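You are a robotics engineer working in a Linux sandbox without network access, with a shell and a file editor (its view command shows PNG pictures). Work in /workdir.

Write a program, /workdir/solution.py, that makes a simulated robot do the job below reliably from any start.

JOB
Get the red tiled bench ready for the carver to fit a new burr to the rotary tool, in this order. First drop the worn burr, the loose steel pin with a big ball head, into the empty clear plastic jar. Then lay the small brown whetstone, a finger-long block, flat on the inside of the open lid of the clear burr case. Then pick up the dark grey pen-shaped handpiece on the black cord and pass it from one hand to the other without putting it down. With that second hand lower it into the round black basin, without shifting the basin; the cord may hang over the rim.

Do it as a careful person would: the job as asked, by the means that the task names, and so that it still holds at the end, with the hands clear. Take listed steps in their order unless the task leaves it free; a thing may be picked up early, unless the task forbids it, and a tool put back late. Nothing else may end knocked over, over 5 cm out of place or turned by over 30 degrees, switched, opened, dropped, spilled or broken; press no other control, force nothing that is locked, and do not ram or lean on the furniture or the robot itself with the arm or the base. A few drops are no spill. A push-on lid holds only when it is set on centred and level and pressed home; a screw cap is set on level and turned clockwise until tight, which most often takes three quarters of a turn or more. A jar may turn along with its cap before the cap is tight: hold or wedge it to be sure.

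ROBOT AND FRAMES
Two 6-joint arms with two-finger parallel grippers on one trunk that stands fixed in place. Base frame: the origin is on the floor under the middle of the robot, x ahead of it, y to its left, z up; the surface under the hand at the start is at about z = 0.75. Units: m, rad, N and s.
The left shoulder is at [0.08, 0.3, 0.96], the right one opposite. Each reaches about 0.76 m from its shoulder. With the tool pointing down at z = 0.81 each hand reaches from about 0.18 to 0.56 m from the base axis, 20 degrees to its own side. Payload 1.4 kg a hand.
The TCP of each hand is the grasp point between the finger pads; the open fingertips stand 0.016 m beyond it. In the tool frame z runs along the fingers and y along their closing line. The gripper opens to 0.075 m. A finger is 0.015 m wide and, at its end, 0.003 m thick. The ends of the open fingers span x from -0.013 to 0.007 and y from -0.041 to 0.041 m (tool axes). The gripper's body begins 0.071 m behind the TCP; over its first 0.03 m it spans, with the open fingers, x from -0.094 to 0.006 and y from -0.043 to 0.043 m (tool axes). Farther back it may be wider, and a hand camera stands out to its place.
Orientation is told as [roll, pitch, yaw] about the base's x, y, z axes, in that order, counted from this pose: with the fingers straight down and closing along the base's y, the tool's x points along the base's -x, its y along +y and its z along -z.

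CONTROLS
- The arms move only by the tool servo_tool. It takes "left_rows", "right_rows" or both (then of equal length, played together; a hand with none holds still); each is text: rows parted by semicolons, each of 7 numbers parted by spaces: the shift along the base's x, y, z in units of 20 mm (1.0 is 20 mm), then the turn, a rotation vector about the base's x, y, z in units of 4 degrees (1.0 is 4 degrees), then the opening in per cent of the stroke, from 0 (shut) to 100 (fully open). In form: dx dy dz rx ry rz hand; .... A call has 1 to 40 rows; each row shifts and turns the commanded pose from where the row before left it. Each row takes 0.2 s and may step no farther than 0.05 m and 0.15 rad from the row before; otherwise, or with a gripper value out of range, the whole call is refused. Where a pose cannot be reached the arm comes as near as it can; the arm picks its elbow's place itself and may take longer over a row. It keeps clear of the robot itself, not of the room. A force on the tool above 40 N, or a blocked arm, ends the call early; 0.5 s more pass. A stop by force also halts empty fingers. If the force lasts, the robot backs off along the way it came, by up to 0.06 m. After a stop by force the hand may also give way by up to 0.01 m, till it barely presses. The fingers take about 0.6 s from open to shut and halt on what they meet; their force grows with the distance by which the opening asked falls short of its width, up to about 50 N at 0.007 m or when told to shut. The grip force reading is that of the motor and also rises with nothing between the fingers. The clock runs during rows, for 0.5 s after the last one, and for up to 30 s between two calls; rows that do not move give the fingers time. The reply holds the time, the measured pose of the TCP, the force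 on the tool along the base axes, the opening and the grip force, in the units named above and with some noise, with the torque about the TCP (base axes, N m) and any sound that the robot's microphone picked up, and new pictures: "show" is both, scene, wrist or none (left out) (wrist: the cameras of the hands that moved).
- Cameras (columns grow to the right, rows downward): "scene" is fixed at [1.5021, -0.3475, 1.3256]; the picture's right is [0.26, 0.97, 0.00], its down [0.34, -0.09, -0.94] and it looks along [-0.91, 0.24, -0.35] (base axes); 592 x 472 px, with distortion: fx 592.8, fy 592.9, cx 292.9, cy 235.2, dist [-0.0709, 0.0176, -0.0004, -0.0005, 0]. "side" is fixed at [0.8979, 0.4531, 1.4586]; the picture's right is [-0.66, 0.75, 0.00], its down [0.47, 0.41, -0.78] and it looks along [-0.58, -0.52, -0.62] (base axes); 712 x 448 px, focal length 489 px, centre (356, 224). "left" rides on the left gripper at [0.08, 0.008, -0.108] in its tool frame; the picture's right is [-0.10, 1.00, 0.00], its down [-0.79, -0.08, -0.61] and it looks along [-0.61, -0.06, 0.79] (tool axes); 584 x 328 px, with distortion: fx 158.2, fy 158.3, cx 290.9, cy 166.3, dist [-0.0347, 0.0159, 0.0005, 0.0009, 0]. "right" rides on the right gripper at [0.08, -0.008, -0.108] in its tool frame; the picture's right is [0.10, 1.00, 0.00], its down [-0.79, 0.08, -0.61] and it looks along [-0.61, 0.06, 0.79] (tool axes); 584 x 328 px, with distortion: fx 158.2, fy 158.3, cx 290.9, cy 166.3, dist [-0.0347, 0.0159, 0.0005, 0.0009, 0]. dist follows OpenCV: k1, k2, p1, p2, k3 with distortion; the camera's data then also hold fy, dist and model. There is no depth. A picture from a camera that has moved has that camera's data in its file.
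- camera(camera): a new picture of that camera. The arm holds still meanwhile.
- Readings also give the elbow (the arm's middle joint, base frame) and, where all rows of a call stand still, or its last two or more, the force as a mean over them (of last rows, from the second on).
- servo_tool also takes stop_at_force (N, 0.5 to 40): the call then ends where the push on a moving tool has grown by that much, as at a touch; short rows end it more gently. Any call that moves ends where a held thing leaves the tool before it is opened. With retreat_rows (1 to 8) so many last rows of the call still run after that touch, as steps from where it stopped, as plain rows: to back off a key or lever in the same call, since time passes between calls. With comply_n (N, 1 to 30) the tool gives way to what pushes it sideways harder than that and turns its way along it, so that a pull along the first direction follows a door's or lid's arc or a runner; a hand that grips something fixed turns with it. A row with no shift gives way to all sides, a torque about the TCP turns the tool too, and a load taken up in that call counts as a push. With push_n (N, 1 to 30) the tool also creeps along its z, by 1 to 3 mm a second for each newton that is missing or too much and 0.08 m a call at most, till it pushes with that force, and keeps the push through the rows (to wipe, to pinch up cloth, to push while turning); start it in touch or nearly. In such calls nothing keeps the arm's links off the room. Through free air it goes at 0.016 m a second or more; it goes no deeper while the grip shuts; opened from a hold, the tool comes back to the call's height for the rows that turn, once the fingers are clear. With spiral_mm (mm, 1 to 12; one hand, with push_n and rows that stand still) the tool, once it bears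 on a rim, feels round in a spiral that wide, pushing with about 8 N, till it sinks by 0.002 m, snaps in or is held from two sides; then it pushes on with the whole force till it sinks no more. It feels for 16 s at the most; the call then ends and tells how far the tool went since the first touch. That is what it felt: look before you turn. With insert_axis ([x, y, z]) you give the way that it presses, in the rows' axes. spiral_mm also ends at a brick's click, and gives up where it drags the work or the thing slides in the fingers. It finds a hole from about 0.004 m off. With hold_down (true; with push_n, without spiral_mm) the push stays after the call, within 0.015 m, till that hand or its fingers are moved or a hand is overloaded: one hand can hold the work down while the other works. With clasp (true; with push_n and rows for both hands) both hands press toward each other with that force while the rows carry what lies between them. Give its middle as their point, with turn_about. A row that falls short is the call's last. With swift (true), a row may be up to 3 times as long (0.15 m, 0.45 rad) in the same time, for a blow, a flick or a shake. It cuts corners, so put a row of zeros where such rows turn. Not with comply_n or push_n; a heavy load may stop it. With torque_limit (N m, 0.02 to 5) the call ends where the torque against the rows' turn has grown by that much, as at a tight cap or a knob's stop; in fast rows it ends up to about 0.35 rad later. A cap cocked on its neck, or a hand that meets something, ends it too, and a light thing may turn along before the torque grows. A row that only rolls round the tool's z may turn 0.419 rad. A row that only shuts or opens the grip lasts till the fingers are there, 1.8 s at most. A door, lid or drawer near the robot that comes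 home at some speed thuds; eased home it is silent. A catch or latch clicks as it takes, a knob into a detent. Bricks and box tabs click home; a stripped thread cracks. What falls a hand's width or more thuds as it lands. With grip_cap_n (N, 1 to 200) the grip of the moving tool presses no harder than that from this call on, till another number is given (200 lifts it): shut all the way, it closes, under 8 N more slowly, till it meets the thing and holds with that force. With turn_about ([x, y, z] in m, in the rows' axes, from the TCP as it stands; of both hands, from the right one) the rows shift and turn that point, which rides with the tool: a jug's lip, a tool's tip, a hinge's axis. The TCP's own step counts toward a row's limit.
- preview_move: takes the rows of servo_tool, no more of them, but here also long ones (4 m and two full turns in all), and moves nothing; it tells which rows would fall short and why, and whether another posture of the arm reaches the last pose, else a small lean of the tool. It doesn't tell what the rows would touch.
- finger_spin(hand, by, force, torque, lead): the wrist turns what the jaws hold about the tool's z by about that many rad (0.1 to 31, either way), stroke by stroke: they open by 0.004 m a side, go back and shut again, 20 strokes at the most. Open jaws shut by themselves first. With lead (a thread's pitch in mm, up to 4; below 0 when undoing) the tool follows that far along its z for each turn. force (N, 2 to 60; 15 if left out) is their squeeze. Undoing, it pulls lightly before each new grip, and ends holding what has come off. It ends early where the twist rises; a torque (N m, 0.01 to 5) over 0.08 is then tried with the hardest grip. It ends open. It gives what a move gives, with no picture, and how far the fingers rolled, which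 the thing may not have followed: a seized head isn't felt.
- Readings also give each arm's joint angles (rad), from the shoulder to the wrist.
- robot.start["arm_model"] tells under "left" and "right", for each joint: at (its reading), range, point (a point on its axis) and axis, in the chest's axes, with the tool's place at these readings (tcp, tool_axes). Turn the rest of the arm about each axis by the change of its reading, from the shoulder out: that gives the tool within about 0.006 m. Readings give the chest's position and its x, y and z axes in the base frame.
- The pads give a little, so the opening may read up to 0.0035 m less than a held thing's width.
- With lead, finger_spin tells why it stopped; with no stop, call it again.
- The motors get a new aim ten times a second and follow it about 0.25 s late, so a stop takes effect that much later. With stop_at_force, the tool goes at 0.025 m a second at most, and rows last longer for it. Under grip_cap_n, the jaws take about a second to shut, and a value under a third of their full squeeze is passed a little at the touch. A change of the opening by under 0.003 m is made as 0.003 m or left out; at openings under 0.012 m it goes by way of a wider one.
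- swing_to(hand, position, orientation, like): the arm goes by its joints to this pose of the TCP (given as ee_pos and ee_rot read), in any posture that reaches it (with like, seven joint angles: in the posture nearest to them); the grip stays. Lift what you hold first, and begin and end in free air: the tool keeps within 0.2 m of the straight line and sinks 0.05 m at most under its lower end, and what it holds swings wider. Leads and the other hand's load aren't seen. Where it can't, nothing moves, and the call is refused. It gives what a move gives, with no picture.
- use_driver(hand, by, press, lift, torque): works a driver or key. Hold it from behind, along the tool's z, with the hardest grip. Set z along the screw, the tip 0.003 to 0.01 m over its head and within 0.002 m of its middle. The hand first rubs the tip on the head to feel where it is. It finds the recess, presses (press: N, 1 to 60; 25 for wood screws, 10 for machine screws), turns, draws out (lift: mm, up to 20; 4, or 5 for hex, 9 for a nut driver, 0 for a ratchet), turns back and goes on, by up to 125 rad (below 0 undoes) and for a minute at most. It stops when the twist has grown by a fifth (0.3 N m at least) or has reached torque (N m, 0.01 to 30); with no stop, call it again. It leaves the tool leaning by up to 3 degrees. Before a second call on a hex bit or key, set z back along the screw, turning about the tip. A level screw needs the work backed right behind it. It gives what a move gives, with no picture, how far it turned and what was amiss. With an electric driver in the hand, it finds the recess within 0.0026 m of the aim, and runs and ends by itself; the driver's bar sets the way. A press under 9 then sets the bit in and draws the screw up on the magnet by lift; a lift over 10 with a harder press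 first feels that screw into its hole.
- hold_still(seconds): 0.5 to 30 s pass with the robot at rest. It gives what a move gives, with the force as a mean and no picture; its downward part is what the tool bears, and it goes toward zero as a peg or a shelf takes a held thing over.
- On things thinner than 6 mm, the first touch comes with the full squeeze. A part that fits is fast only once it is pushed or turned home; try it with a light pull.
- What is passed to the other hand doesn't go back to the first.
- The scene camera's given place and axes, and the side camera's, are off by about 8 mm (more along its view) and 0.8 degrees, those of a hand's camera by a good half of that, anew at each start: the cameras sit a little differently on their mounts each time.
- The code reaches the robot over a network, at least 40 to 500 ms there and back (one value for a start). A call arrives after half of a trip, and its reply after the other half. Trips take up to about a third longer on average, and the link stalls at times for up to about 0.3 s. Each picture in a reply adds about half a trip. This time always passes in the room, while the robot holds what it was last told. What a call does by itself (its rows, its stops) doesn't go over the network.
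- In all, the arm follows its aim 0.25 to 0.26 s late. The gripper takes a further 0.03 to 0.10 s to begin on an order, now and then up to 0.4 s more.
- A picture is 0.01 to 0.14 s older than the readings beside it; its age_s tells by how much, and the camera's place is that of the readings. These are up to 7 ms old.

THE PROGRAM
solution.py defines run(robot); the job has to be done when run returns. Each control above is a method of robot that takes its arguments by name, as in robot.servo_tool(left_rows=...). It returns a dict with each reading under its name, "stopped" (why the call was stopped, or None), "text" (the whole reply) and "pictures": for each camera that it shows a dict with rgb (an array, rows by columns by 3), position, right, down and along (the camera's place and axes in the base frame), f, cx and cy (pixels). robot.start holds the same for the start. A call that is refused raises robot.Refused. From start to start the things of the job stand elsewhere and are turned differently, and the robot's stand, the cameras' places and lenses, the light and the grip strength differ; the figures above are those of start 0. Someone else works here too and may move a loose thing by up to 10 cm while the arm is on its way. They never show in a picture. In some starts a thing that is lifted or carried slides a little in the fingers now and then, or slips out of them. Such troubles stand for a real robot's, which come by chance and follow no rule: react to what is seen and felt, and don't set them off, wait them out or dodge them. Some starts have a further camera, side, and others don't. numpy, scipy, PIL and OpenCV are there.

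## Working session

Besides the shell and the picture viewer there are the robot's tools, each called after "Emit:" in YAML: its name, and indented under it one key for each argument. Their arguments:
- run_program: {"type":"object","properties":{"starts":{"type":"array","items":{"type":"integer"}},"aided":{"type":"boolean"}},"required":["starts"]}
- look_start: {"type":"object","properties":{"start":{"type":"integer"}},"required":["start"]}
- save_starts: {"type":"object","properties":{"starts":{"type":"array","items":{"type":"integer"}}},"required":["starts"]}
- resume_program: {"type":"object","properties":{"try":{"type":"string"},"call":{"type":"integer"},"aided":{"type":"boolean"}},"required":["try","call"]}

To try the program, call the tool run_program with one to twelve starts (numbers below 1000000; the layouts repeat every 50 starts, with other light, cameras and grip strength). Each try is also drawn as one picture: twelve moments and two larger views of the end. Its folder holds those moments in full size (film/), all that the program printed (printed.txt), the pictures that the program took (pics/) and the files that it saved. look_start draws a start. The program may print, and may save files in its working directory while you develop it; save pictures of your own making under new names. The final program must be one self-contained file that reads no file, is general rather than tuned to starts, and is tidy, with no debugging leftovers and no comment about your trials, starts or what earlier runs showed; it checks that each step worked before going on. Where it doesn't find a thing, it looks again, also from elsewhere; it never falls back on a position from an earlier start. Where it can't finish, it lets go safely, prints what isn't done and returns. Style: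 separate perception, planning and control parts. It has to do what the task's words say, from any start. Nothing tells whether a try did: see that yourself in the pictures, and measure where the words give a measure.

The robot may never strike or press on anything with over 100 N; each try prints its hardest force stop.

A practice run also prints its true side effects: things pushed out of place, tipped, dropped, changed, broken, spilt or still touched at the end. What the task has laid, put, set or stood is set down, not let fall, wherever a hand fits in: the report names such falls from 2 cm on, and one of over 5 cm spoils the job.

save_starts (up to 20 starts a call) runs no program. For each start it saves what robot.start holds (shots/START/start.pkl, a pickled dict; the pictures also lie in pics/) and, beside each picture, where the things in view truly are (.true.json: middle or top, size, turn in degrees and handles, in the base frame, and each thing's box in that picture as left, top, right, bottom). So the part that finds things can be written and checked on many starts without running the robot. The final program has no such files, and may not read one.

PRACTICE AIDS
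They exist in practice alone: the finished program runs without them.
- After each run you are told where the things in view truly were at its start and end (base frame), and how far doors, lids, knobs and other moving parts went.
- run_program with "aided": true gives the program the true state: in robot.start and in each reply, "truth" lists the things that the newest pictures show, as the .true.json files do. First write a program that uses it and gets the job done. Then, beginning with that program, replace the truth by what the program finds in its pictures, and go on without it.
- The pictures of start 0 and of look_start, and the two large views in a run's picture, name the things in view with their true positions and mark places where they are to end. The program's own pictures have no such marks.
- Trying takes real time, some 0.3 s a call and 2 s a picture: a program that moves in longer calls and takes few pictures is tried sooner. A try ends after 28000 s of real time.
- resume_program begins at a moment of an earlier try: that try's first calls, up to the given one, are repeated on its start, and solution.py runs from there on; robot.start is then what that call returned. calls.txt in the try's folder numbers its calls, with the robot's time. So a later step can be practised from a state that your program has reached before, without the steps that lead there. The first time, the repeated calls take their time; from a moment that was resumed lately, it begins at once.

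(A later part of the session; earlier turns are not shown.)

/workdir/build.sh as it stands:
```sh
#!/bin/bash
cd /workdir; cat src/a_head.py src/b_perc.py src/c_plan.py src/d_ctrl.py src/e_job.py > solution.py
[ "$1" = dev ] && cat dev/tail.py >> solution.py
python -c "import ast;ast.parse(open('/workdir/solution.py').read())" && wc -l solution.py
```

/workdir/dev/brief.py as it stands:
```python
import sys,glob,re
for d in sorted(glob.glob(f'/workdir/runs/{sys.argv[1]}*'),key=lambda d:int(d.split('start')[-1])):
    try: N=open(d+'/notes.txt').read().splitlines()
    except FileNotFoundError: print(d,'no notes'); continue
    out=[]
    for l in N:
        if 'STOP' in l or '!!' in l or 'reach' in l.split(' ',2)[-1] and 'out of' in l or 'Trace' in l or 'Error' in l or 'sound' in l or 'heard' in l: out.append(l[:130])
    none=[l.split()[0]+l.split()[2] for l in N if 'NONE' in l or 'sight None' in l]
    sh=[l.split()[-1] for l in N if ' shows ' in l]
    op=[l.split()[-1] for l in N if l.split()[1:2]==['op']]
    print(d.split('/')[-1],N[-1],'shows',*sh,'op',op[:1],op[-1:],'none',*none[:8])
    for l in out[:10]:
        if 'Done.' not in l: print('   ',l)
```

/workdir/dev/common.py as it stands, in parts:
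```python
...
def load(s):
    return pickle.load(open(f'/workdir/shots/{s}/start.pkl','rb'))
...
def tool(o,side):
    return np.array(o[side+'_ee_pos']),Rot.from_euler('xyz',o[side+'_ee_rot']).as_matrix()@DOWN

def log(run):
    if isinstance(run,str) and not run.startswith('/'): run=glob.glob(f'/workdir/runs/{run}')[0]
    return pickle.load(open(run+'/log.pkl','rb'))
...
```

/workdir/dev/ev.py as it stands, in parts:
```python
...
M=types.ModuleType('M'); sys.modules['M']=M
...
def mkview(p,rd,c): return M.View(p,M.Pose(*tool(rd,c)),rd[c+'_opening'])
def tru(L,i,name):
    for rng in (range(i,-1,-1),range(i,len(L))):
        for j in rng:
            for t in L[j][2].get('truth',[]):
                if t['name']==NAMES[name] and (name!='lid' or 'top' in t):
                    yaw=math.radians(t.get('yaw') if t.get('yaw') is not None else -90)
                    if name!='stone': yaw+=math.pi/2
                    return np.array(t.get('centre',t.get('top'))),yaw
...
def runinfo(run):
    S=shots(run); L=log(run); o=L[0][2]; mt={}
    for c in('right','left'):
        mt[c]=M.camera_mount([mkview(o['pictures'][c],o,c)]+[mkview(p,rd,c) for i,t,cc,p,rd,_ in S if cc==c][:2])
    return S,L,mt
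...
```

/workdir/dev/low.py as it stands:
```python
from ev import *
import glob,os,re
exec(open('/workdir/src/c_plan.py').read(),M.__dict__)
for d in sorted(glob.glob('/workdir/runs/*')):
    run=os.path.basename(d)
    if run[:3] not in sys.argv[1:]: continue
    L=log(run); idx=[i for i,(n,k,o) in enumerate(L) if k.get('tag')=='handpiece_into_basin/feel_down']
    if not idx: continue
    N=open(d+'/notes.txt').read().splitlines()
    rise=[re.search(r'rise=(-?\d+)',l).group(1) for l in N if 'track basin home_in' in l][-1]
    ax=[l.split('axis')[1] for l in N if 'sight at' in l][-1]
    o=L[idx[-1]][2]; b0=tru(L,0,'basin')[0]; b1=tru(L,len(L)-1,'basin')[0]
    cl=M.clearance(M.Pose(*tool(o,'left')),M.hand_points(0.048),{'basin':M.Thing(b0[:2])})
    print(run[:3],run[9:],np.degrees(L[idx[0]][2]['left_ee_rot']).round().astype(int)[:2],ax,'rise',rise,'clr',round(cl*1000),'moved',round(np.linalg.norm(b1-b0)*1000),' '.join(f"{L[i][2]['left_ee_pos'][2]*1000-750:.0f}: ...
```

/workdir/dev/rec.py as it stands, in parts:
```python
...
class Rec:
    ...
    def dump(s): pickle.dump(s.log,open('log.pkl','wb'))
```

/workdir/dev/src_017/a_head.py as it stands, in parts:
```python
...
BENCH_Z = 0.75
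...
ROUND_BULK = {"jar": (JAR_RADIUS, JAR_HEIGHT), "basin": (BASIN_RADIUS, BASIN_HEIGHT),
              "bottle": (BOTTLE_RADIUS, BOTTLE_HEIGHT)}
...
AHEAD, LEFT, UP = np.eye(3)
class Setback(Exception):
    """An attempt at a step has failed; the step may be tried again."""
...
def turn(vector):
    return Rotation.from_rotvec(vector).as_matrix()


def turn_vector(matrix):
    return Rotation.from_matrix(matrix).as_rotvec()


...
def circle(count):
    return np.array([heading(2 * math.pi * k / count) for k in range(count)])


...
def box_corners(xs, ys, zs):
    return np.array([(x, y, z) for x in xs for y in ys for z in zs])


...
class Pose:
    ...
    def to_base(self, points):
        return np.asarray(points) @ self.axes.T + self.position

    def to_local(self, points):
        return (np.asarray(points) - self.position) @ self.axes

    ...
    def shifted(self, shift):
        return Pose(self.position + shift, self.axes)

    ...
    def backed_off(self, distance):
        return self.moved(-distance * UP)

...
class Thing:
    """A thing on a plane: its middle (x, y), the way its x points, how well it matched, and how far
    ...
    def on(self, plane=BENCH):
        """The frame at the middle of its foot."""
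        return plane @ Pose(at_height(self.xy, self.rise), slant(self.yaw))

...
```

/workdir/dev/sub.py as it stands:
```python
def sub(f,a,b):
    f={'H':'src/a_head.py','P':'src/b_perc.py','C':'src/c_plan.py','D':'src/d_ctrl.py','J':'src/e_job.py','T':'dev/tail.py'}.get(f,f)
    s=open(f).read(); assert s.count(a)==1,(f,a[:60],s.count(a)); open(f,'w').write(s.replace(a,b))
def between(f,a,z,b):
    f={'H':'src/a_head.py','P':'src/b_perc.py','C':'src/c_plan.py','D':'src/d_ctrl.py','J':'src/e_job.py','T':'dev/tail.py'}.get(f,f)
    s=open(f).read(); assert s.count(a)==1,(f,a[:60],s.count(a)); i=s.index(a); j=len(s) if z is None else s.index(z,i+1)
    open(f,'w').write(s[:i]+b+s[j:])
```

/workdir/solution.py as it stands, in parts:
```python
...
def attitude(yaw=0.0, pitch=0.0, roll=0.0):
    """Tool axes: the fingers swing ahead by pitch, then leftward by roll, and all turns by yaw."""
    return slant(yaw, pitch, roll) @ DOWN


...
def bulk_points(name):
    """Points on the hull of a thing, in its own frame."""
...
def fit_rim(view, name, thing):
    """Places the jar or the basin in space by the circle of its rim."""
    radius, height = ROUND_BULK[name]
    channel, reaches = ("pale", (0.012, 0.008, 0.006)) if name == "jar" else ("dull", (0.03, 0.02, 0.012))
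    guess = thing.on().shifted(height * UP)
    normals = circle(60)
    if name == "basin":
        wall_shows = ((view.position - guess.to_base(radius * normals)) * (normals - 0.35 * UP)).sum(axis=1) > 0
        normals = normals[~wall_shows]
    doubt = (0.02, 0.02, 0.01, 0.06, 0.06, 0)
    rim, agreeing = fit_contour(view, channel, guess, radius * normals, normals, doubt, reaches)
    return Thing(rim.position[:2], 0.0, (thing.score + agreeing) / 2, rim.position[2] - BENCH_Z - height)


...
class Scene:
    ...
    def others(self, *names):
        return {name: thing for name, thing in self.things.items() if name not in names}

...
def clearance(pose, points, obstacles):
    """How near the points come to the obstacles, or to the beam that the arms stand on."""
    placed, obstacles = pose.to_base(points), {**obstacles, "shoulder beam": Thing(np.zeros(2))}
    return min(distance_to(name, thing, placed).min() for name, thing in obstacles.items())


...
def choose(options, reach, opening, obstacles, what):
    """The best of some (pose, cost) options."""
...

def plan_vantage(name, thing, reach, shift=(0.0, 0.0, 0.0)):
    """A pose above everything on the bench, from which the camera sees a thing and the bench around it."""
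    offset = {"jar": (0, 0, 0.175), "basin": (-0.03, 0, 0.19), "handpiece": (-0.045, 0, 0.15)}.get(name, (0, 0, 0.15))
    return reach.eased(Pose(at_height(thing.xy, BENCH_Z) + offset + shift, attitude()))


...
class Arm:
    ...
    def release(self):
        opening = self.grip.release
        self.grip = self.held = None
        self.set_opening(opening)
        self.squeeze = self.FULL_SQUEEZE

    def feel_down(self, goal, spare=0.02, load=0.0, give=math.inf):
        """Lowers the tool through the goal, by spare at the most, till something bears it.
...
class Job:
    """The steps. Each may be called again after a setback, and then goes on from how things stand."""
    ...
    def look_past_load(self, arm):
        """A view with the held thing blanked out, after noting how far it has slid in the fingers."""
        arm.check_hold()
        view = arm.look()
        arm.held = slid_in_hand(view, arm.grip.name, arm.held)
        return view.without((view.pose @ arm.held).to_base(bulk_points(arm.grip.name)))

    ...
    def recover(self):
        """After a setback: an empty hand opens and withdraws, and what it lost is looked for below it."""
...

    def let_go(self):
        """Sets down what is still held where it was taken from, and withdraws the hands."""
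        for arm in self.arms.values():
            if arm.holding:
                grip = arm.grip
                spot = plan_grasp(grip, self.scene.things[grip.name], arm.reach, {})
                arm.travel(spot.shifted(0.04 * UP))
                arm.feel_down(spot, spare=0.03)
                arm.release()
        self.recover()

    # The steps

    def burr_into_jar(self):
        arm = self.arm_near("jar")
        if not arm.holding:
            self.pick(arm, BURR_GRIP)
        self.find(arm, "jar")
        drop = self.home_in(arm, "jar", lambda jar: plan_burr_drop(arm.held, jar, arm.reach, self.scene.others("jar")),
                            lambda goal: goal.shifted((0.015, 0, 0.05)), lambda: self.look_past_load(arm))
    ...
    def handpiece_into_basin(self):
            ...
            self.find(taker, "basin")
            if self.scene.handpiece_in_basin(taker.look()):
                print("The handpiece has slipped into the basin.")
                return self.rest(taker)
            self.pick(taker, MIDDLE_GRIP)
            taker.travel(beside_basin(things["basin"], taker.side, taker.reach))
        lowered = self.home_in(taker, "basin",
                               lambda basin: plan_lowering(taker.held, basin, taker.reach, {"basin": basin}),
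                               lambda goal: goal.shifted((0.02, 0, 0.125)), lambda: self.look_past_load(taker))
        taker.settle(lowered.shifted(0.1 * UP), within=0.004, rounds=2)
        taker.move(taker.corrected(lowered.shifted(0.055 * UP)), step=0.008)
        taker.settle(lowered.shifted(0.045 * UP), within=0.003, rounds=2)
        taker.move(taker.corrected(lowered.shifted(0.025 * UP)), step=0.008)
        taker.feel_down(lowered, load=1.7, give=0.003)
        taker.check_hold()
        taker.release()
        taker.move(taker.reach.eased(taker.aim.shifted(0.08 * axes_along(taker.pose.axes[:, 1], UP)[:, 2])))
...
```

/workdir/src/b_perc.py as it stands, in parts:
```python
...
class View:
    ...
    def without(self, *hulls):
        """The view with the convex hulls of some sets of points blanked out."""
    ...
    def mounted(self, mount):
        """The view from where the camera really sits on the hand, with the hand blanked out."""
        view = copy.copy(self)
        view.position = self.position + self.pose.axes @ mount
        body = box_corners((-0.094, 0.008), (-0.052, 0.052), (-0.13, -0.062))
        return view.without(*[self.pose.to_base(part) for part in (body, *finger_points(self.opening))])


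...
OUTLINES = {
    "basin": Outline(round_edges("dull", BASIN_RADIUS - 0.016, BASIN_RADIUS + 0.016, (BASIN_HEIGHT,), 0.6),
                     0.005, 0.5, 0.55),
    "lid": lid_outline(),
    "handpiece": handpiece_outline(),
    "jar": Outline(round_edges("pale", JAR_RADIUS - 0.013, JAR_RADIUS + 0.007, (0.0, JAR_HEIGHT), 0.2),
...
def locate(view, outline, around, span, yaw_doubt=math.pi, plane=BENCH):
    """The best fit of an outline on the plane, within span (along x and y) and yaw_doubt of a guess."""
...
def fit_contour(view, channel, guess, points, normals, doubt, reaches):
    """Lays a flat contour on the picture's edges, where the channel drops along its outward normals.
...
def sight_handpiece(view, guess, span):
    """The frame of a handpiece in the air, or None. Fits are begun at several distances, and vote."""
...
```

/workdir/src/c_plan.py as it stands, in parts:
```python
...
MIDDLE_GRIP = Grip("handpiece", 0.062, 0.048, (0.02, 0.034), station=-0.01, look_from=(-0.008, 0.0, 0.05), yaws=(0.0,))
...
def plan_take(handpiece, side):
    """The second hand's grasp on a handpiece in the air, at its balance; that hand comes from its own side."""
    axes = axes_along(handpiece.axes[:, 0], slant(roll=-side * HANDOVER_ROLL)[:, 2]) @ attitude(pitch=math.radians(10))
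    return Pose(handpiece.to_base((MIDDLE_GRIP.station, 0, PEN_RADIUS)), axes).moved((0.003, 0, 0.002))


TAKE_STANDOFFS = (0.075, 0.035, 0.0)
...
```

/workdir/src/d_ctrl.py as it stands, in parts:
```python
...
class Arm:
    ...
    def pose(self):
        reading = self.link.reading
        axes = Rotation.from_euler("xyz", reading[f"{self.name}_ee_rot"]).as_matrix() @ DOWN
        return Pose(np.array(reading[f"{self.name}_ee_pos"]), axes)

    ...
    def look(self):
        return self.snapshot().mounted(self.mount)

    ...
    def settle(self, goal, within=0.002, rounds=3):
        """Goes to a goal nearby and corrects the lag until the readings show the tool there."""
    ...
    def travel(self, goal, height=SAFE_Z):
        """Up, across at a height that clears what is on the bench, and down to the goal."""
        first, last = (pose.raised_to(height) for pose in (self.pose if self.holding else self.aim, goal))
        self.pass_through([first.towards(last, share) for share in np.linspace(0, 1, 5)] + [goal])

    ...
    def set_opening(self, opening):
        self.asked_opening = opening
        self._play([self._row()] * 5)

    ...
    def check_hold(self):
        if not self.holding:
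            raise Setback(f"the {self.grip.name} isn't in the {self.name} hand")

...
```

View /workdir/dev/g1.png

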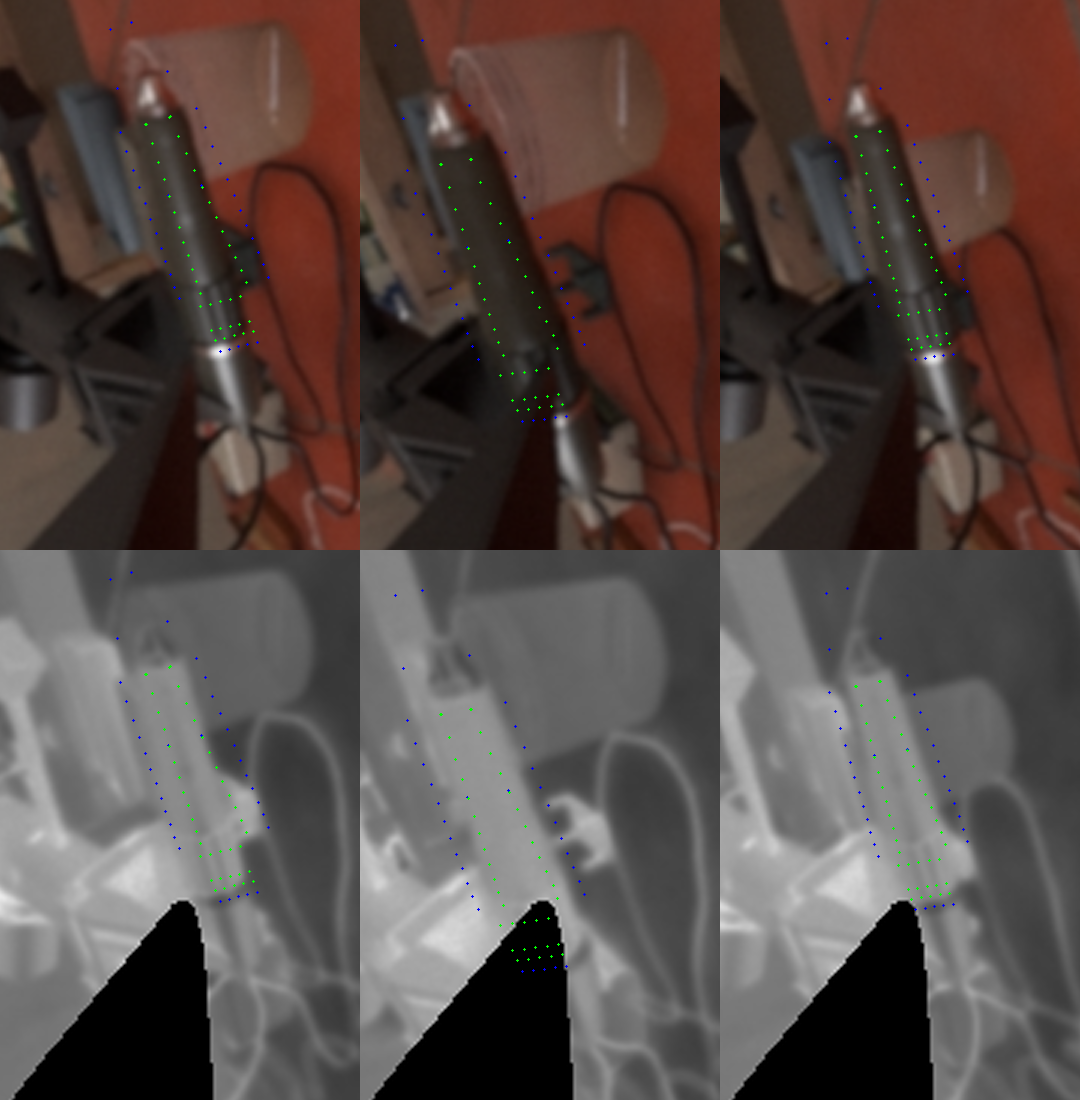

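```bash
cd /workdir; python - <<'E'
import sys; sys.path.insert(0,'dev')
from sub import *
between('J','    def reach_for(self, giver, taker):','    def pass_handpiece','''    def sight_offer(self, giver, taker):
        """Finds the offered handpiece from a distance; from higher up, more of it has the bench behind it."""
        guess = giver.pose @ giver.held
        standoff = plan_take(guess, taker.side).backed_off(TAKE_STANDOFFS[0])
        taker.travel(standoff, height=BENCH_Z + 0.2)
        taker.set_opening(MIDDLE_GRIP.opening)
        for lift in (0.0, 0.025, 0.05):
            taker.settle(standoff.shifted(lift * UP), within=0.01)
            giver.check_hold()
            seen = sight_handpiece(taker.look(), guess, 0.05)
            if seen is not None:
                return seen
        raise Setback("the second hand can't make out the handpiece")

    def reach_for(self, giver, taker):
        """Brings the second hand's open fingers round the handpiece, sighting it anew at each stage."""
        handpiece = self.sight_offer(giver, taker)
        for standoff in TAKE_STANDOFFS[1:] + (0.0,) * 3:
            taker.settle(plan_take(handpiece, taker.side).backed_off(standoff), within=0.003 + 0.1 * standoff)
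            giver.check_hold()
            seen = sight_handpiece(taker.look(), handpiece, 0.018)
            if seen is None:
                continue
            handpiece = seen
            offset = taker.pose.to_local(plan_take(handpiece, taker.side).position)
            if (np.abs(offset) < (0.005, 0.004, 0.006)).all():
                return handpiece
        raise Setback("the second hand has lost sight of the handpiece")

''')
E
cd dev; cat > t_rim3.py <<'E'
from ev import *
import glob,os,pickle
from multiprocessing import Pool
def collect(run):
    try: S,L,mt=runinfo(run)
    except Exception: return None
    c=[s for s in S if s[1].startswith('handpiece_into_basin/home_in/look_past')]
    if not c: return None
    i,t,cc,p,rd,_=c[-1]
    j=[k for k in range(i,len(L)) if L[k][1]['tag'].endswith('basin/feel_down')]
    if not j: return None
    j=j[0]; o=L[j][2]; tp=M.Pose(*tool(o,'left')); hp,_=tru(L,j,'handpiece')
    # true offset of the hand at the start of the final descent, from the handpiece in it
    d=hp-tp.to_base((-0.013,0,-0.001))
    return run,p,rd,mt[cc],tru(L,i,'basin')[0],d
if __name__=='__main__':
    runs=[os.path.basename(d) for d in sorted(glob.glob('/workdir/runs/*')) if os.path.basename(d)[:3] in sys.argv[1:]]
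    with Pool(2) as P: R=[r for r in P.map(collect,runs) if r]
    pickle.dump(R,open('rim3.pkl','wb')); print(len(R))
E
python t_rim3.py 012 013 014 015 016 017
cat > t_rim4.py <<'E'
from ev import *
import pickle
R=pickle.load(open('rim3.pkl','rb'))
def rim(view,thing,doubt,reaches=(0.03,0.02,0.012)):
    radius,height=M.ROUND_BULK['basin']
    guess=thing.on().shifted(height*M.UP); n=M.circle(60)
    ws=((view.position-guess.to_base(radius*n))*(n-0.35*M.UP)).sum(axis=1)>0; n=n[~ws]
    return M.fit_contour(view,'dull',guess,radius*n,n,np.array(doubt),reaches)
for doubt in((0.02,0.02,0.01,0.06,0.06,0),(0.03,0.03,0.02,0.1,0.1,0)):
    E=[]
    for run,p,rd,mt,b,d in R:
        v=mkview(p,rd,'left').mounted(mt)
        v=v.without(v.pose.to_base(M.box_corners((-0.09,0.07),(-0.014,0.014),(-0.025,0.025))))
        th=M.locate(v,M.OUTLINES['basin'],M.Thing(b[:2]-d[:2]),0.024)
        f,ag=rim(v,th,doubt)
        ideal=np.array([*b[:2],0.75+M.BASIN_HEIGHT])-d
        lev=M.turn(np.cross(f.axes[:,2],M.UP))
        cor=v.pose.position+lev@(f.position-v.pose.position)
        E.append([*(f.position-ideal)*1000,*(cor-ideal)*1000,*np.degrees(M.turn_vector(lev))[:2],ag,th.score,*d*1000])
    E=np.array(E); print('mean',E.mean(0).round(2)); print('sd  ',E.std(0).round(2)); print('min',E.min(0).round(1)); print('max',E.max(0).round(1))
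E
python t_rim4.py
```

```text
45
mean [11.11 -0.67  4.04 11.49 -0.11  4.02  0.42 -0.22  0.58  0.69 12.62  1.85
  1.6 ]
sd   [15.1   5.13  6.64 14.22  2.84  6.63  2.33  2.18  0.08  0.08 14.61  4.95
  7.8 ]
min [-13.3 -12.4  -6.   -4.1  -7.4  -6.   -7.3  -7.9   0.3   0.3  -6.6 -12.2
 -11.3]
max [35.9  9.1 27.1 37.9  4.  27.1  3.8  4.3  0.8  0.8 37.8 16.2 16.9]
mean [11.11 -0.71  4.05 11.41 -0.14  4.07  0.4  -0.17  0.58  0.69 12.62  1.85
  1.6 ]
sd   [15.01  5.08  6.8  14.21  3.05  6.88  2.49  2.22  0.08  0.08 14.61  4.95
  7.8 ]
min [-13.6 -11.3  -6.2  -4.  -10.5  -6.   -9.3  -8.3   0.3   0.3  -6.6 -12.2
 -11.3]
max [35.7  9.2 28.7 37.5  4.  29.9  4.   4.5  0.8  0.8 37.8 16.2 16.9]
```

```bash
cd /workdir/dev; cat > t_rim5.py <<'E'
from ev import *
import glob,os
from multiprocessing import Pool
def rim(view,name,thing):
    radius,height=M.ROUND_BULK[name]
    ch,re=("pale",(0.012,0.008,0.006)) if name=="jar" else ("dull",(0.03,0.02,0.012))
    guess=thing.on().shifted(height*M.UP); n=M.circle(60)
    if name=='basin':
        ws=((view.position-guess.to_base(radius*n))*(n-0.35*M.UP)).sum(axis=1)>0; n=n[~ws]
    f,ag=M.fit_contour(view,ch,guess,radius*n,n,np.array((0.02,0.02,0.01,0.06,0.06,0)),re)
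    cor=view.pose.position+M.turn(np.cross(f.axes[:,2],M.UP))@(f.position-view.pose.position)
    return f.position,cor,(ag+thing.score)/2
def job(run):
    try: S,L,mt=runinfo(run)
    except Exception: return []
    out=[]
    for i,t,cc,p,rd,_ in S:
        if cc not in mt: continue
        for name,kind in (('basin','survey'),('jar','survey'),('jar','burr_into_jar/home_in'),('jar','burr_into_jar/find'),('basin','handpiece_into_basin/confirm')):
            if not t.startswith(kind): continue
            v=mkview(p,rd,cc).mounted(mt[cc]); b=tru(L,i,name)[0]; d=np.zeros(3)
            if kind.startswith('burr'): d=(tru(L,i,'burr')[0]-v.pose.to_base((0.002,0,0.013)))*(0,1,0)
            th=M.locate(v,M.OUTLINES[name],M.Thing(b[:2]),0.024)
            a,c,s=rim(v,name,th); ideal=np.array([*b[:2],0.75+M.ROUND_BULK[name][1]])-d
            if s>0.6: out.append((name+' '+kind,np.r_[a-ideal,c-ideal]*1000))
    return out
if __name__=='__main__':
    runs=[os.path.basename(d) for d in sorted(glob.glob('/workdir/runs/*')) if os.path.basename(d)[:3] in sys.argv[1:]]
    with Pool(2) as P: R=sum(P.map(job,runs),[])
    for k in dict.fromkeys(r[0] for r in R):
        E=np.array([e for n,e in R if n==k]); print(k,len(E),'rms',np.sqrt((E**2).mean(0)).round(1),'max',np.abs(E).max(0).round())
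E
python t_rim5.py 013 015 016 017 021
```

```text
basin survey 186 rms [13.6  8.1  7.7 12.5  7.9 10.6] max [42. 40. 23. 46. 51. 53.]
jar survey 100 rms [10.2 10.4  5.2 13.2 17.5 20.3] max [40. 25. 17. 44. 40. 51.]
jar burr_into_jar/find 38 rms [4.2 2.2 1.9 8.3 1.3 2.3] max [ 7.  7.  5. 13.  4.  6.]
jar burr_into_jar/home_in 42 rms [4.2 1.9 3.3 6.4 1.1 4.4] max [18.  5.  7. 23.  3.  9.]
basin handpiece_into_basin/confirm 36 rms [5.4 6.6 4.9 1.9 5.  4.1] max [14. 23. 19.  5. 15. 16.]
```

```bash
cd /workdir; python - <<'E'
import sys; sys.path.insert(0,'dev')
from sub import *
sub('P','''    return Thing(rim.position[:2], 0.0, (thing.score + agreeing) / 2, rim.position[2] - BENCH_Z - height)
''','''    offset = rim.position - view.pose.position
    if name == "basin" and np.linalg.norm(offset[:2]) < radius:
        offset = turn(np.cross(rim.axes[:, 2], UP)) @ offset
    middle = view.pose.position + offset
    return Thing(middle[:2], 0.0, (thing.score + agreeing) / 2, middle[2] - BENCH_Z - height)
''')
sub('P','''    """Places the jar or the basin in space by the circle of its rim."""''','''    """Places the jar or the basin in space by the circle of its rim.

    From above the basin, the slope that its wide rim seems to have is the hand's misread tilt, and is taken out.
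    """''')
sub('C','''def plan_vantage(''','''def above_basin(lowered):
    """Where the handpiece waits, while the camera sees the rim past it."""
    return Pose(lowered.position + (0.02, 0.0, 0.125), attitude(pitch=math.radians(33)))


def plan_set_down(grip, held, thing, reach, obstacles):
    """A held thing lies on bare bench, as near as can be to where it was taken from."""
    options = []
    for xy in box_corners(np.linspace(thing.xy[0], 0.4, 4), thing.xy[1] + np.linspace(-0.12, 0.12, 7), [0])[:, :2]:
        for frame in (Thing(xy, thing.yaw + flip).on() for flip in grip.yaws):
            if clearance(frame, bulk_points(grip.name), obstacles) > 0.005:
                options.append((frame @ held.inverse, 20 * np.linalg.norm(xy - thing.xy)))
    return choose(options, reach, grip.opening, obstacles, f"set the {grip.name} down")


def plan_vantage(''')
sub('J','''                               lambda goal: goal.shifted((0.02, 0, 0.125)), lambda: self.look_past_load(taker))''','''                               above_basin, lambda: self.look_past_load(taker))''')
between('J','    def let_go(self):','    # The steps','''    def let_go(self):
        """Sets down what is still held, and withdraws the hands."""
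        for arm in self.arms.values():
            if arm.holding:
                name = arm.grip.name
                spot = plan_set_down(arm.grip, arm.held, self.scene.things[name], arm.reach, self.scene.others(name))
                arm.travel(spot.shifted(0.04 * UP))
                arm.feel_down(spot, spare=0.03)
                arm.release()
        self.recover()

''')
E
cat > dev/faults2.py <<'E'


# ---- development only: steps that always fail, to try the give-up path ----
_run2, _home, _offer = run, Job.home_in, Job.reach_for
def run(robot):
    x = [t for t in robot.start['truth'] if t['name'] == 'small whetstone'][0]['centre'][0]
    bad = {0.311: 'jar', 0.34: 'lid', 0.368: 'basin', 0.392: 'offer'}.get(x)
    def home(self, arm, name, *a):
        if name == bad: raise Setback('forced')
        return _home(self, arm, name, *a)
    def offer(self, *a):
        if bad == 'offer': raise Setback('forced')
        return _offer(self, *a)
    Job.home_in, Job.reach_for = home, offer
    _run2(robot)
E
awk 'length>120{print FILENAME":"FNR": "length}' src/*.py; ./build.sh dev; cat dev/faults2.py >> solution.py
```

```text
1540 solution.py
```

Emit:
run_program:
  starts: [4,5,11,12,8]
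  aided: true

```text
start 4: the program ran to its end; ended at 167 s after 91 calls; force stops 0; side effects: none; picture: runs/022_start4/film.png
truly, at the start (base frame, m): round burr middle [0.406, -0.12, 0.753], turned -90.0 degrees; plastic jar top [0.5, -0.3, 0.753], turned -90.0 degrees; small whetstone middle [0.311, 0.322, 0.757], turned -140.0 degrees; burr case lid top [0.513, 0.28, 0.754], turned -90.0 degrees; rotary handpiece middle [0.54, -0.16, 0.763], turned -90.0 degrees; black rubber basin top [0.52, 0.07, 0.754], turned -90.0 degrees; plastic jar middle [0.5, -0.3, 0.797], turned -90.0 degrees; collet ring middle [0.541, -0.16, 0.763], turned to 0.0 degrees (shut 0.0, open 60.0); handpiece rest middle [0.66, -0.4, 0.765], turned -90.0 degrees; handpiece cord middle [0.696, -0.237, 0.757]; black rubber basin middle [0.52, 0.07, 0.786], turned -90.0 degrees; burr case lid middle [0.513, 0.28, 0.753], turned to 180.0 degrees (shut 0.0, open 180.0); pale stick offcut middle [0.786, -0.158, 0.756], turned -68.0 degrees; power switch middle [0.837, -0.366, 0.842], turned to -14.0 degrees (shut -14.0, open 14.0)
truly, at the end (base frame, m): round burr middle [0.405, -0.118, 0.753], turned -89.0 degrees; plastic jar top [0.5, -0.3, 0.753], turned -90.0 degrees; small whetstone middle [0.311, 0.322, 0.757], turned -140.0 degrees; burr case lid top [0.513, 0.28, 0.754], turned -90.0 degrees; rotary handpiece middle [0.54, -0.16, 0.763], turned -90.0 degrees; black rubber basin top [0.52, 0.07, 0.754], turned -90.0 degrees; glue bottle middle [0.45, 0.5, 0.799], turned -90.0 degrees; marking scriber middle [0.38, 0.583, 0.759], turned -90.0 degrees; plastic jar middle [0.5, -0.3, 0.797], turned -90.0 degrees; burr case lid middle [0.513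, 0.28, 0.753], turned to 180.0 degrees (shut 0.0, open 180.0); drum burr middle [0.593, 0.329, 0.772], turned -90.0 degrees; ball burr middle [0.591, 0.324, 0.771], turned -90.0 degrees; flame burr middle [0.59, 0.306, 0.77], turned -90.0 degrees; cone burr middle [0.593, 0.312, 0.772], turned -90.0 degrees; drum burr middle [0.59, 0.3, 0.77], turned -90.0 degrees; burr rack middle [0.58, 0.28, 0.762], turned to 38.7 degrees (shut 0.0, open 75.0)
truly, parts that move: collet ring turns from 0 (shut) to 60 (open) degrees: 0 at the start, 0 to 0 on the way, 0 at the end; burr case lid turns from 0 (shut) to 180 (open) degrees: 180 at the start, 180 to 180 on the way, 180 at the end; power switch turns from -14 (shut) to 14 (open) degrees: -14 at the start, -14 to -14 on the way, -14 at the end; direction switch slides from 0 (shut) to 16 (open) mm: 0 at the start, 0 to 0 on the way, 0 at the end; speed dial turns from 0 (shut) to 270 (open) degrees: 0 at the start, 0 to 0 on the way, 0 at the end; burr rack turns from 0 (shut) to 75 (open) degrees: 38.7 at the start, 38.7 to 38.7 on the way, 38.7 at the end
Setback in dropping the burr into the jar: forced.
Setback in dropping the burr into the jar: forced.
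Setback in dropping the burr into the jar: forced.
Setback in dropping the burr into the jar: forced.
Setback in dropping the burr into the jar: forced.
Setback in dropping the burr into the jar: forced.
Not done: dropping the burr into the jar; laying the whetstone on the lid; passing the handpiece and lowering it into the basin.

start 5: the program ran to its end; ended at 193 s after 112 calls; force stops 0; side effects: none; picture: runs/022_start5/film.png
truly, at the start (base frame, m): round burr middle [0.406, -0.12, 0.753], turned -90.0 degrees; plastic jar top [0.5, -0.3, 0.753], turned -90.0 degrees; small whetstone middle [0.34, 0.367, 0.757], turned 139.0 degrees; burr case lid top [0.513, 0.28, 0.754], turned -90.0 degrees; rotary handpiece middle [0.54, -0.16, 0.763], turned -90.0 degrees; black rubber basin top [0.52, 0.07, 0.754], turned -90.0 degrees; plastic jar middle [0.5, -0.3, 0.797], turned -90.0 degrees; burr case lid middle [0.513, 0.28, 0.753], turned to 180.0 degrees (shut 0.0, open 180.0); burr rack middle [0.58, 0.28, 0.762], turned to 38.7 degrees (shut 0.0, open 75.0); flame burr middle [0.59, 0.306, 0.77], turned -90.0 degrees; ball burr middle [0.589, 0.294, 0.769], turned -90.0 degrees; needle burr middle [0.593, 0.289, 0.772], turned -90.0 degrees; drum burr middle [0.59, 0.3, 0.77], turned -90.0 degrees; flame burr middle [0.59, 0.277, 0.77], turned -90.0 degrees; ball burr middle [0.591, 0.324, 0.771], turned -90.0 degrees; cone burr middle [0.593, 0.312, 0.772], turned -90.0 degrees
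truly, at the end (base frame, m): round burr middle [0.496, -0.304, 0.757], turned -62.0 degrees; plastic jar top [0.5, -0.3, 0.753], turned -90.0 degrees; small whetstone middle [0.338, 0.368, 0.757], turned 137.0 degrees; burr case lid top [0.513, 0.28, 0.754], turned -90.0 degrees; rotary handpiece middle [0.54, -0.16, 0.763], turned -90.0 degrees; black rubber basin top [0.52, 0.07, 0.754], turned -90.0 degrees; glue bottle middle [0.45, 0.5, 0.799], turned -90.0 degrees; marking scriber middle [0.38, 0.583, 0.759], turned -90.0 degrees; plastic jar middle [0.5, -0.3, 0.797], turned -90.0 degrees; burr case lid middle [0.513, 0.28, 0.753], turned to 180.0 degrees (shut 0.0, open 180.0); drum burr middle [0.593, 0.329, 0.772], turned -90.0 degrees; ball burr middle [0.591, 0.324, 0.771], turned -90.0 degrees; flame burr middle [0.59, 0.306, 0.77], turned -90.0 degrees; cone burr middle [0.593, 0.312, 0.772], turned -90.0 degrees; drum burr middle [0.59, 0.3, 0.77], turned -90.0 degrees; burr rack middle [0.58, 0.28, 0.762], turned to 38.7 degrees (shut 0.0, open 75.0)
truly, parts that move: burr case lid turns from 0 (shut) to 180 (open) degrees: 180 at the start, 180 to 180 on the way, 180 at the end; burr rack turns from 0 (shut) to 75 (open) degrees: 38.7 at the start, 38.7 to 38.7 on the way, 38.7 at the end; collet ring turns from 0 (shut) to 60 (open) degrees: 0 at the start, 0 to 0 on the way, 0 at the end; power switch turns from -14 (shut) to 14 (open) degrees: -14 at the start, -14 to -14 on the way, -14 at the end; direction switch slides from 0 (shut) to 16 (open) mm: 0 at the start, 0 to 0 on the way, 0 at the end
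Setback in laying the whetstone on the lid: forced.
Setback in laying the whetstone on the lid: forced.
Setback in laying the whetstone on the lid: forced.
Setback in laying the whetstone on the lid: forced.
Setback in laying the whetstone on the lid: forced.
Setback in laying the whetstone on the lid: forced.
Not done: laying the whetstone on the lid; passing the handpiece and lowering it into the basin.

start 11: the program ran to its end; ended at 384 s after 238 calls; force stops 0; side effects: none; picture: runs/022_start11/film.png
truly, at the start (base frame, m): round burr middle [0.356, -0.12, 0.753], turned -90.0 degrees; plastic jar top [0.45, -0.3, 0.753], turned -90.0 degrees; small whetstone middle [0.368, 0.338, 0.757], turned 92.0 degrees; burr case lid top [0.463, 0.28, 0.754], turned -90.0 degrees; rotary handpiece middle [0.49, -0.16, 0.763], turned -90.0 degrees; black rubber basin top [0.47, 0.07, 0.754], turned -90.0 degrees; plastic jar middle [0.45, -0.3, 0.797], turned -90.0 degrees; burr case lid middle [0.463, 0.28, 0.753], turned to 180.0 degrees (shut 0.0, open 180.0); burr rack middle [0.53, 0.28, 0.762], turned to 38.7 degrees (shut 0.0, open 75.0); flame burr middle [0.54, 0.306, 0.77], turned -90.0 degrees; needle burr middle [0.541, 0.318, 0.771], turned -90.0 degrees; needle burr middle [0.543, 0.289, 0.772], turned -90.0 degrees; drum burr middle [0.54, 0.3, 0.77], turned -90.0 degrees; flame burr middle [0.54, 0.277, 0.77], turned -90.0 degrees; cone burr middle [0.543, 0.312, 0.772], turned -90.0 degrees; ball burr middle [0.541, 0.324, 0.771], turned -90.0 degrees
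truly, at the end (base frame, m): round burr middle [0.445, -0.298, 0.757], turned -94.0 degrees; plastic jar top [0.45, -0.3, 0.753], turned -90.0 degrees; small whetstone middle [0.461, 0.281, 0.761], turned -88.0 degrees; burr case lid top [0.462, 0.28, 0.754], turned -90.0 degrees; rotary handpiece middle [0.401, -0.074, 0.764], turned -77.0 degrees; black rubber basin top [0.471, 0.077, 0.754], turned -91.0 degrees; glue bottle middle [0.4, 0.5, 0.799], turned -90.0 degrees; plastic jar middle [0.45, -0.3, 0.797], turned -90.0 degrees; marking scriber middle [0.33, 0.583, 0.759], turned -90.0 degrees; burr case lid middle [0.461, 0.28, 0.753], turned to 180.0 degrees (shut 0.0, open 180.0); drum burr middle [0.542, 0.329, 0.772], turned -90.0 degrees; burr rack middle [0.528, 0.28, 0.762], turned to 38.6 degrees (shut 0.0, open 75.0); drum burr middle [0.542, 0.271, 0.772], turned -90.0 degrees; burr case middle [0.539, 0.28, 0.756], turned -90.0 degrees; handpiece rest middle [0.61, -0.4, 0.765], turned -90.0 degrees; collet ring middle [0.402, -0.074, 0.764], turned to 0.0 degrees (shut 0.0, open 60.0)
truly, parts that move: burr case lid turns from 0 (shut) to 180 (open) degrees: 180 at the start, 180 to 180 on the way, 180 at the end; burr rack turns from 0 (shut) to 75 (open) degrees: 38.7 at the start, 38.6 to 38.7 on the way, 38.6 at the end; collet ring turns from 0 (shut) to 60 (open) degrees: 0 at the start, 0 to 0 on the way, 0 at the end; burr case lid turns from 0 (shut) to 180 (open) degrees: 180 at the start, 180 to 180 on the way, 180 at the end; burr case lid turns from 0 (shut) to 180 (open) degrees: 180 at the start, 180 to 180 on the way, 180 at the end; power switch turns from -14 (shut) to 14 (open) degrees: -14 at the start, -14 to -14 on the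 way, -14 at the end; direction switch slides from 0 (shut) to 16 (open) mm: 0 at the start, 0 to 0 on the way, 0 at the end
Setback in laying the whetstone on the lid: the left arm stopped: stopped in row 21 (left hand): the held thing left the tool; the commanded pose is now the measured one.
Setback in laying the whetstone on the lid: the left arm stopped: stopped in row 4 (left hand): the held thing left the tool; the commanded pose is now the measured one.
Setback in passing the handpiece and lowering it into the basin: forced.
Setback in passing the handpiece and lowering it into the basin: forced.
Setback in passing the handpiece and lowering it into the basin: forced.
Setback in passing the handpiece and lowering it into the basin: forced.
Setback in passing the handpiece and lowering it into the basin: forced.
Setback in passing the handpiece and lowering it into the basin: forced.
Not done: passing the handpiece and lowering it into the basin.

start 12: the program ran to its end; ended at 377 s after 207 calls; force stops 0; side effects: none; picture: runs/022_start12/film.png
truly, at the start (base frame, m): round burr middle [0.406, -0.12, 0.753], turned -90.0 degrees; plastic jar top [0.5, -0.3, 0.753], turned -90.0 degrees; small whetstone middle [0.392, 0.243, 0.757], turned -172.0 degrees; burr case lid top [0.513, 0.28, 0.754], turned -90.0 degrees; rotary handpiece middle [0.54, -0.16, 0.763], turned -90.0 degrees; black rubber basin top [0.52, 0.07, 0.754], turned -90.0 degrees; plastic jar middle [0.5, -0.3, 0.797], turned -90.0 degrees; collet ring middle [0.541, -0.16, 0.763], turned to 0.0 degrees (shut 0.0, open 60.0); handpiece rest middle [0.66, -0.4, 0.765], turned -90.0 degrees; handpiece cord middle [0.696, -0.237, 0.757]; black rubber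 basin middle [0.52, 0.07, 0.786], turned -90.0 degrees; burr case lid middle [0.513, 0.28, 0.753], turned to 180.0 degrees (shut 0.0, open 180.0); pale stick offcut middle [0.786, -0.158, 0.756], turned -68.0 degrees; power switch middle [0.837, -0.366, 0.842], turned to -14.0 degrees (shut -14.0, open 14.0)
truly, at the end (base frame, m): round burr middle [0.493, -0.302, 0.757], turned -89.0 degrees; plastic jar top [0.498, -0.301, 0.753], turned -90.0 degrees; small whetstone middle [0.51, 0.283, 0.761], turned 91.0 degrees; burr case lid top [0.512, 0.28, 0.754], turned -90.0 degrees; rotary handpiece middle [0.538, -0.16, 0.764], turned -90.0 degrees; black rubber basin top [0.52, 0.07, 0.754], turned -90.0 degrees; glue bottle middle [0.45, 0.5, 0.799], turned -90.0 degrees; marking scriber middle [0.38, 0.583, 0.759], turned -90.0 degrees; plastic jar middle [0.498, -0.301, 0.797], turned -90.0 degrees; burr case lid middle [0.512, 0.28, 0.753], turned to 180.0 degrees (shut 0.0, open 180.0); needle burr middle [0.59, 0.318, 0.771], turned -90.0 degrees; drum burr middle [0.593, 0.329, 0.772], turned -90.0 degrees; ball burr middle [0.591, 0.324, 0.771], turned -90.0 degrees; flame burr middle [0.59, 0.306, 0.77], turned -90.0 degrees; cone burr middle [0.593, 0.312, 0.772], turned -90.0 degrees; drum burr middle [0.589, 0.3, 0.77], turned -90.0 degrees
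truly, parts that move: collet ring turns from 0 (shut) to 60 (open) degrees: 0 at the start, 0 to 0 on the way, -0 at the end; burr case lid turns from 0 (shut) to 180 (open) degrees: 180 at the start, 180 to 180 on the way, 180 at the end; power switch turns from -14 (shut) to 14 (open) degrees: -14 at the start, -14 to -14 on the way, -14 at the end; direction switch slides from 0 (shut) to 16 (open) mm: 0 at the start, 0 to 0 on the way, 0 at the end; speed dial turns from 0 (shut) to 270 (open) degrees: 0 at the start, 0 to 0 on the way, 0 at the end; burr rack turns from 0 (shut) to 75 (open) degrees: 38.7 at the start, 38.6 to 38.7 on the way, 38.6 at the end; burr case lid turns from 0 (shut) to 180 (open) degrees: 180 at the start, 180 to 180 on the way, 180 at the end
Setback in laying the whetstone on the lid: the left arm stopped: stopped in row 18 (left hand): the held thing left the tool; the commanded pose is now the measured one.
Setback in passing the handpiece and lowering it into the basin: forced.
Setback in passing the handpiece and lowering it into the basin: forced.
Setback in passing the handpiece and lowering it into the basin: forced.
Setback in passing the handpiece and lowering it into the basin: forced.
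Setback in passing the handpiece and lowering it into the basin: forced.
Setback in passing the handpiece and lowering it into the basin: forced.
Not done: passing the handpiece and lowering it into the basin.

start 8: the program ran to its end; ended at 283 s after 166 calls; force stops 0; side effects: none; picture: runs/022_start8/film.png
truly, at the start (base frame, m): round burr middle [0.356, -0.12, 0.753], turned -90.0 degrees; plastic jar top [0.45, -0.3, 0.753], turned -90.0 degrees; small whetstone middle [0.296, 0.287, 0.757], turned 180.0 degrees; burr case lid top [0.463, 0.28, 0.754], turned -90.0 degrees; rotary handpiece middle [0.49, -0.16, 0.763], turned -90.0 degrees; black rubber basin top [0.47, 0.07, 0.754], turned -90.0 degrees; plastic jar middle [0.45, -0.3, 0.797], turned -90.0 degrees; collet ring middle [0.491, -0.16, 0.763], turned to 0.0 degrees (shut 0.0, open 60.0); handpiece rest middle [0.61, -0.4, 0.765], turned -90.0 degrees; handpiece cord middle [0.646, -0.237, 0.757]; black rubber basin middle [0.47, 0.07, 0.786], turned -90.0 degrees; burr case lid middle [0.463, 0.28, 0.753], turned to 180.0 degrees (shut 0.0, open 180.0); pale stick offcut middle [0.736, -0.158, 0.756], turned -68.0 degrees; power switch middle [0.787, -0.366, 0.842], turned to -14.0 degrees (shut -14.0, open 14.0); needle burr middle [0.543, 0.231, 0.772], turned -90.0 degrees; ball burr middle [0.542, 0.237, 0.771], turned -90.0 degrees
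truly, at the end (base frame, m): round burr middle [0.446, -0.296, 0.757], turned 92.0 degrees; plastic jar top [0.45, -0.3, 0.753], turned -90.0 degrees; small whetstone middle [0.457, 0.284, 0.761], turned 87.0 degrees; burr case lid top [0.465, 0.28, 0.754], turned -90.0 degrees; rotary handpiece middle [0.484, 0.072, 0.786], turned 28.0 degrees; black rubber basin top [0.471, 0.071, 0.754], turned -91.0 degrees; glue bottle middle [0.4, 0.5, 0.799], turned -90.0 degrees; plastic jar middle [0.45, -0.3, 0.797], turned -90.0 degrees; marking scriber middle [0.33, 0.583, 0.759], turned -90.0 degrees; burr case lid middle [0.465, 0.28, 0.753], turned to 180.0 degrees (shut 0.0, open 180.0); drum burr middle [0.546, 0.33, 0.772], turned -90.0 degrees; needle burr middle [0.543, 0.318, 0.771], turned -90.0 degrees; ball burr middle [0.543, 0.324, 0.771], turned -90.0 degrees; cone burr middle [0.546, 0.312, 0.772], turned -90.0 degrees; flame burr middle [0.543, 0.307, 0.77], turned -90.0 degrees; drum burr middle [0.542, 0.301, 0.77], turned -90.0 degrees
truly, parts that move: collet ring turns from 0 (shut) to 60 (open) degrees: 0 at the start, 0 to 0 on the way, 0 at the end; burr case lid turns from 0 (shut) to 180 (open) degrees: 180 at the start, 180 to 180 on the way, 180 at the end; power switch turns from -14 (shut) to 14 (open) degrees: -14 at the start, -14 to -14 on the way, -14 at the end; speed dial turns from 0 (shut) to 270 (open) degrees: 0 at the start, 0 to 0 on the way, 0 at the end; burr rack turns from 0 (shut) to 75 (open) degrees: 38.7 at the start, 38.6 to 38.7 on the way, 38.6 at the end; burr case lid turns from 0 (shut) to 180 (open) degrees: 180 at the start, 180 to 180 on the way, 180 at the end; burr case lid turns from 0 (shut) to 180 (open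) degrees: 180 at the start, 180 to 180 on the way, 180 at the end; direction switch slides from 0 (shut) to 16 (open) mm: 0 at the start, 0 to 0 on the way, 0 at the end
Done.
```

```bash
cd /workdir/dev; python brief.py 022 | cut -c1-200 | grep -v forced; python low.py 022 2>&1| tail -2| cut -c1-200; python hh.py 022 2>&1 | cut -c1-200; grep -A30 'sight' ../runs/022_start8/notes.txt | grep -v ' op 0' | cut -c1-130; python - <<'E'
from common import *
import cv2
L=log('022_start8')
for i,(n,k,o) in enumerate(L):
    if i>148:
        h=[t for t in o.get('truth',[]) if t['name']=='rotary handpiece']
        print(i,k['tag'][-22:],o.get('left_ee_pos'),h and (h[0]['centre'],h[0].get('yaw')))
P=[o['pictures']['left']['rgb'] for n,k,o in L if n=='camera' and k['camera']=='left'][-2:]
f=cv2.imread('/workdir/runs/022_start8/film/'+sorted(__import__('os').listdir('/workdir/runs/022_start8/film'))[-1])
print(f.shape)
a=np.vstack(P)[...,::-1]
cv2.imwrite('g1.png',np.hstack([a,cv2.resize(f[150:400,150:400],(656,656),interpolation=cv2.INTER_CUBIC)]))
E
```

```text
022_start4 time 166.4 calls 92 shows op [] [] none
    91 !! Not done: dropping the burr into the jar; laying the whetstone on the lid; passing the handpiece and lowering it into the ba
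022_start5 time 193.1 calls 113 shows 1.0 False:0.39 op [] [] none
    112 !! Not done: laying the whetstone on the lid; passing the handpiece and lowering it into the basin.
022_start8 time 282.5 calls 167 shows 1.0 False:0.44 True:0.92 1.0 op ['0.0281'] ['0.0257'] none 129None
022_start11 time 383.7 calls 239 shows 1.0 False:0.32 False:0.24 False:0.34 True:0.95 op ['0.0281'] ['0.0281'] none
    78 STOP stone_onto_lid/home_in/approach stopped in row 21 (left hand): the held thing left the tool; the commanded pose is now the
    78 !! Setback in laying the whetstone on the lid: the left arm stopped: stopped in row 21 (left hand): the held thing left the too
    109 STOP stone_onto_lid/home_in/approach stopped in row 4 (left hand): the held thing left the tool; the commanded pose is now the
    109 !! Setback in laying the whetstone on the lid: the left arm stopped: stopped in row 4 (left hand): the held thing left the too
022_start12 time 377.3 calls 208 shows 1.0 False:0.35 False:0.35 True:0.92 op ['0.0282'] ['0.0282'] none
    77 STOP stone_onto_lid/home_in/approach stopped in row 18 (left hand): the held thing left the tool; the commanded pose is now the
    77 !! Setback in laying the whetstone on the lid: the left arm stopped: stopped in row 18 (left hand): the held thing left the too
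    207 !! Not done: passing the handpiece and lowering it into the basin.
022 8 [  0 -29]  [-0.  6.] rise 11 clr 21 moved 1 56:0 54:0 51:-0 50:-0 46:0 46:1 45:3 43:2 42:2 40:3 40:4
022_start11 pushed [0. 0. 0.] close [ 0. -0. -0.] gap 24 [-40. -31. -25.] [  6.  25. -16.] tcp [-65.  -6.   5.] rot [ 63.  -5. -11.]
022_start8 pushed [ 0. -0. -0.] close [-0. -0.  1.] gap 34 [-36. -31. -22.] [  7.  38. -55.] tcp [-82.  38.   7.] rot [ 63.  -7. -14.]
129 sight None
132 sight at [ 12. -13.  78.] moved [ 12. -39.  -8.] axis [ 1. 14.]
135 sight at [-0.  2. 37.] moved [3. 1. 4.] axis [-1. 11.]
137 sight at [-1.  3. -1.] moved [3. 2. 0.] axis [-0.  6.]
145 track basin home_in/look_past_load [0.471 0.057] 0 s=0.65 rise=11 err=[  1. -13.] 0
165 track basin confirm [0.469 0.058] 0 s=0.85 rise=3 err=[ -2. -13.] 0
165 shows HANDPIECE_IN_BASIN 1.0
166 !! Done.
time 282.5 calls 167
149 handpiece_into_basin [0.4636, 0.056, 0.8201] ([0.479, 0.069, 0.815], 62.0)
150 e_into_basin/feel_down [0.4647, 0.0564, 0.8065] ([0.48, 0.07, 0.802], 62.0)
151 e_into_basin/feel_down [0.4641, 0.0568, 0.804] ([0.48, 0.07, 0.799], 62.0)
152 e_into_basin/feel_down [0.4646, 0.0575, 0.801] ([0.48, 0.071, 0.796], 62.0)
153 e_into_basin/feel_down [0.4646, 0.057, 0.7995] ([0.48, 0.071, 0.794], 62.0)
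154 e_into_basin/feel_down [0.4645, 0.0574, 0.7963] ([0.48, 0.071, 0.791], 62.0)
155 e_into_basin/feel_down [0.4646, 0.057, 0.7958] ([0.48, 0.071, 0.791], 62.0)
156 e_into_basin/feel_down [0.4652, 0.0569, 0.7947] ([0.481, 0.071, 0.79], 62.0)
157 e_into_basin/feel_down [0.4666, 0.0565, 0.7933] ([0.483, 0.07, 0.789], 61.0)
158 e_into_basin/feel_down [0.4682, 0.0562, 0.7917] ([0.484, 0.07, 0.788], 60.0)
159 e_into_basin/feel_down [0.4682, 0.0563, 0.7901] ([0.484, 0.07, 0.786], 59.0)
160 e_into_basin/feel_down [0.4683, 0.0564, 0.7904] ([0.484, 0.071, 0.786], 59.0)
161 ece_into_basin/release [0.469, 0.0559, 0.7901] ([0.484, 0.072, 0.786], 28.0)
162 handpiece_into_basin [0.4654, 0.0588, 0.8544] ([0.484, 0.072, 0.786], 28.0)
163 handpiece_into_basin [0.4661, 0.0586, 0.8561] ([0.484, 0.072, 0.786], 28.0)
164 ece_into_basin/confirm [0.4479, 0.0511, 0.9387] ([0.484, 0.072, 0.786], 28.0)
165 ece_into_basin/confirm None ([0.484, 0.072, 0.786], 28.0)
166 dpiece_into_basin/rest [0.282, 0.4185, 0.9472] ([0.484, 0.072, 0.786], 28.0)
(400, 640, 3)
```

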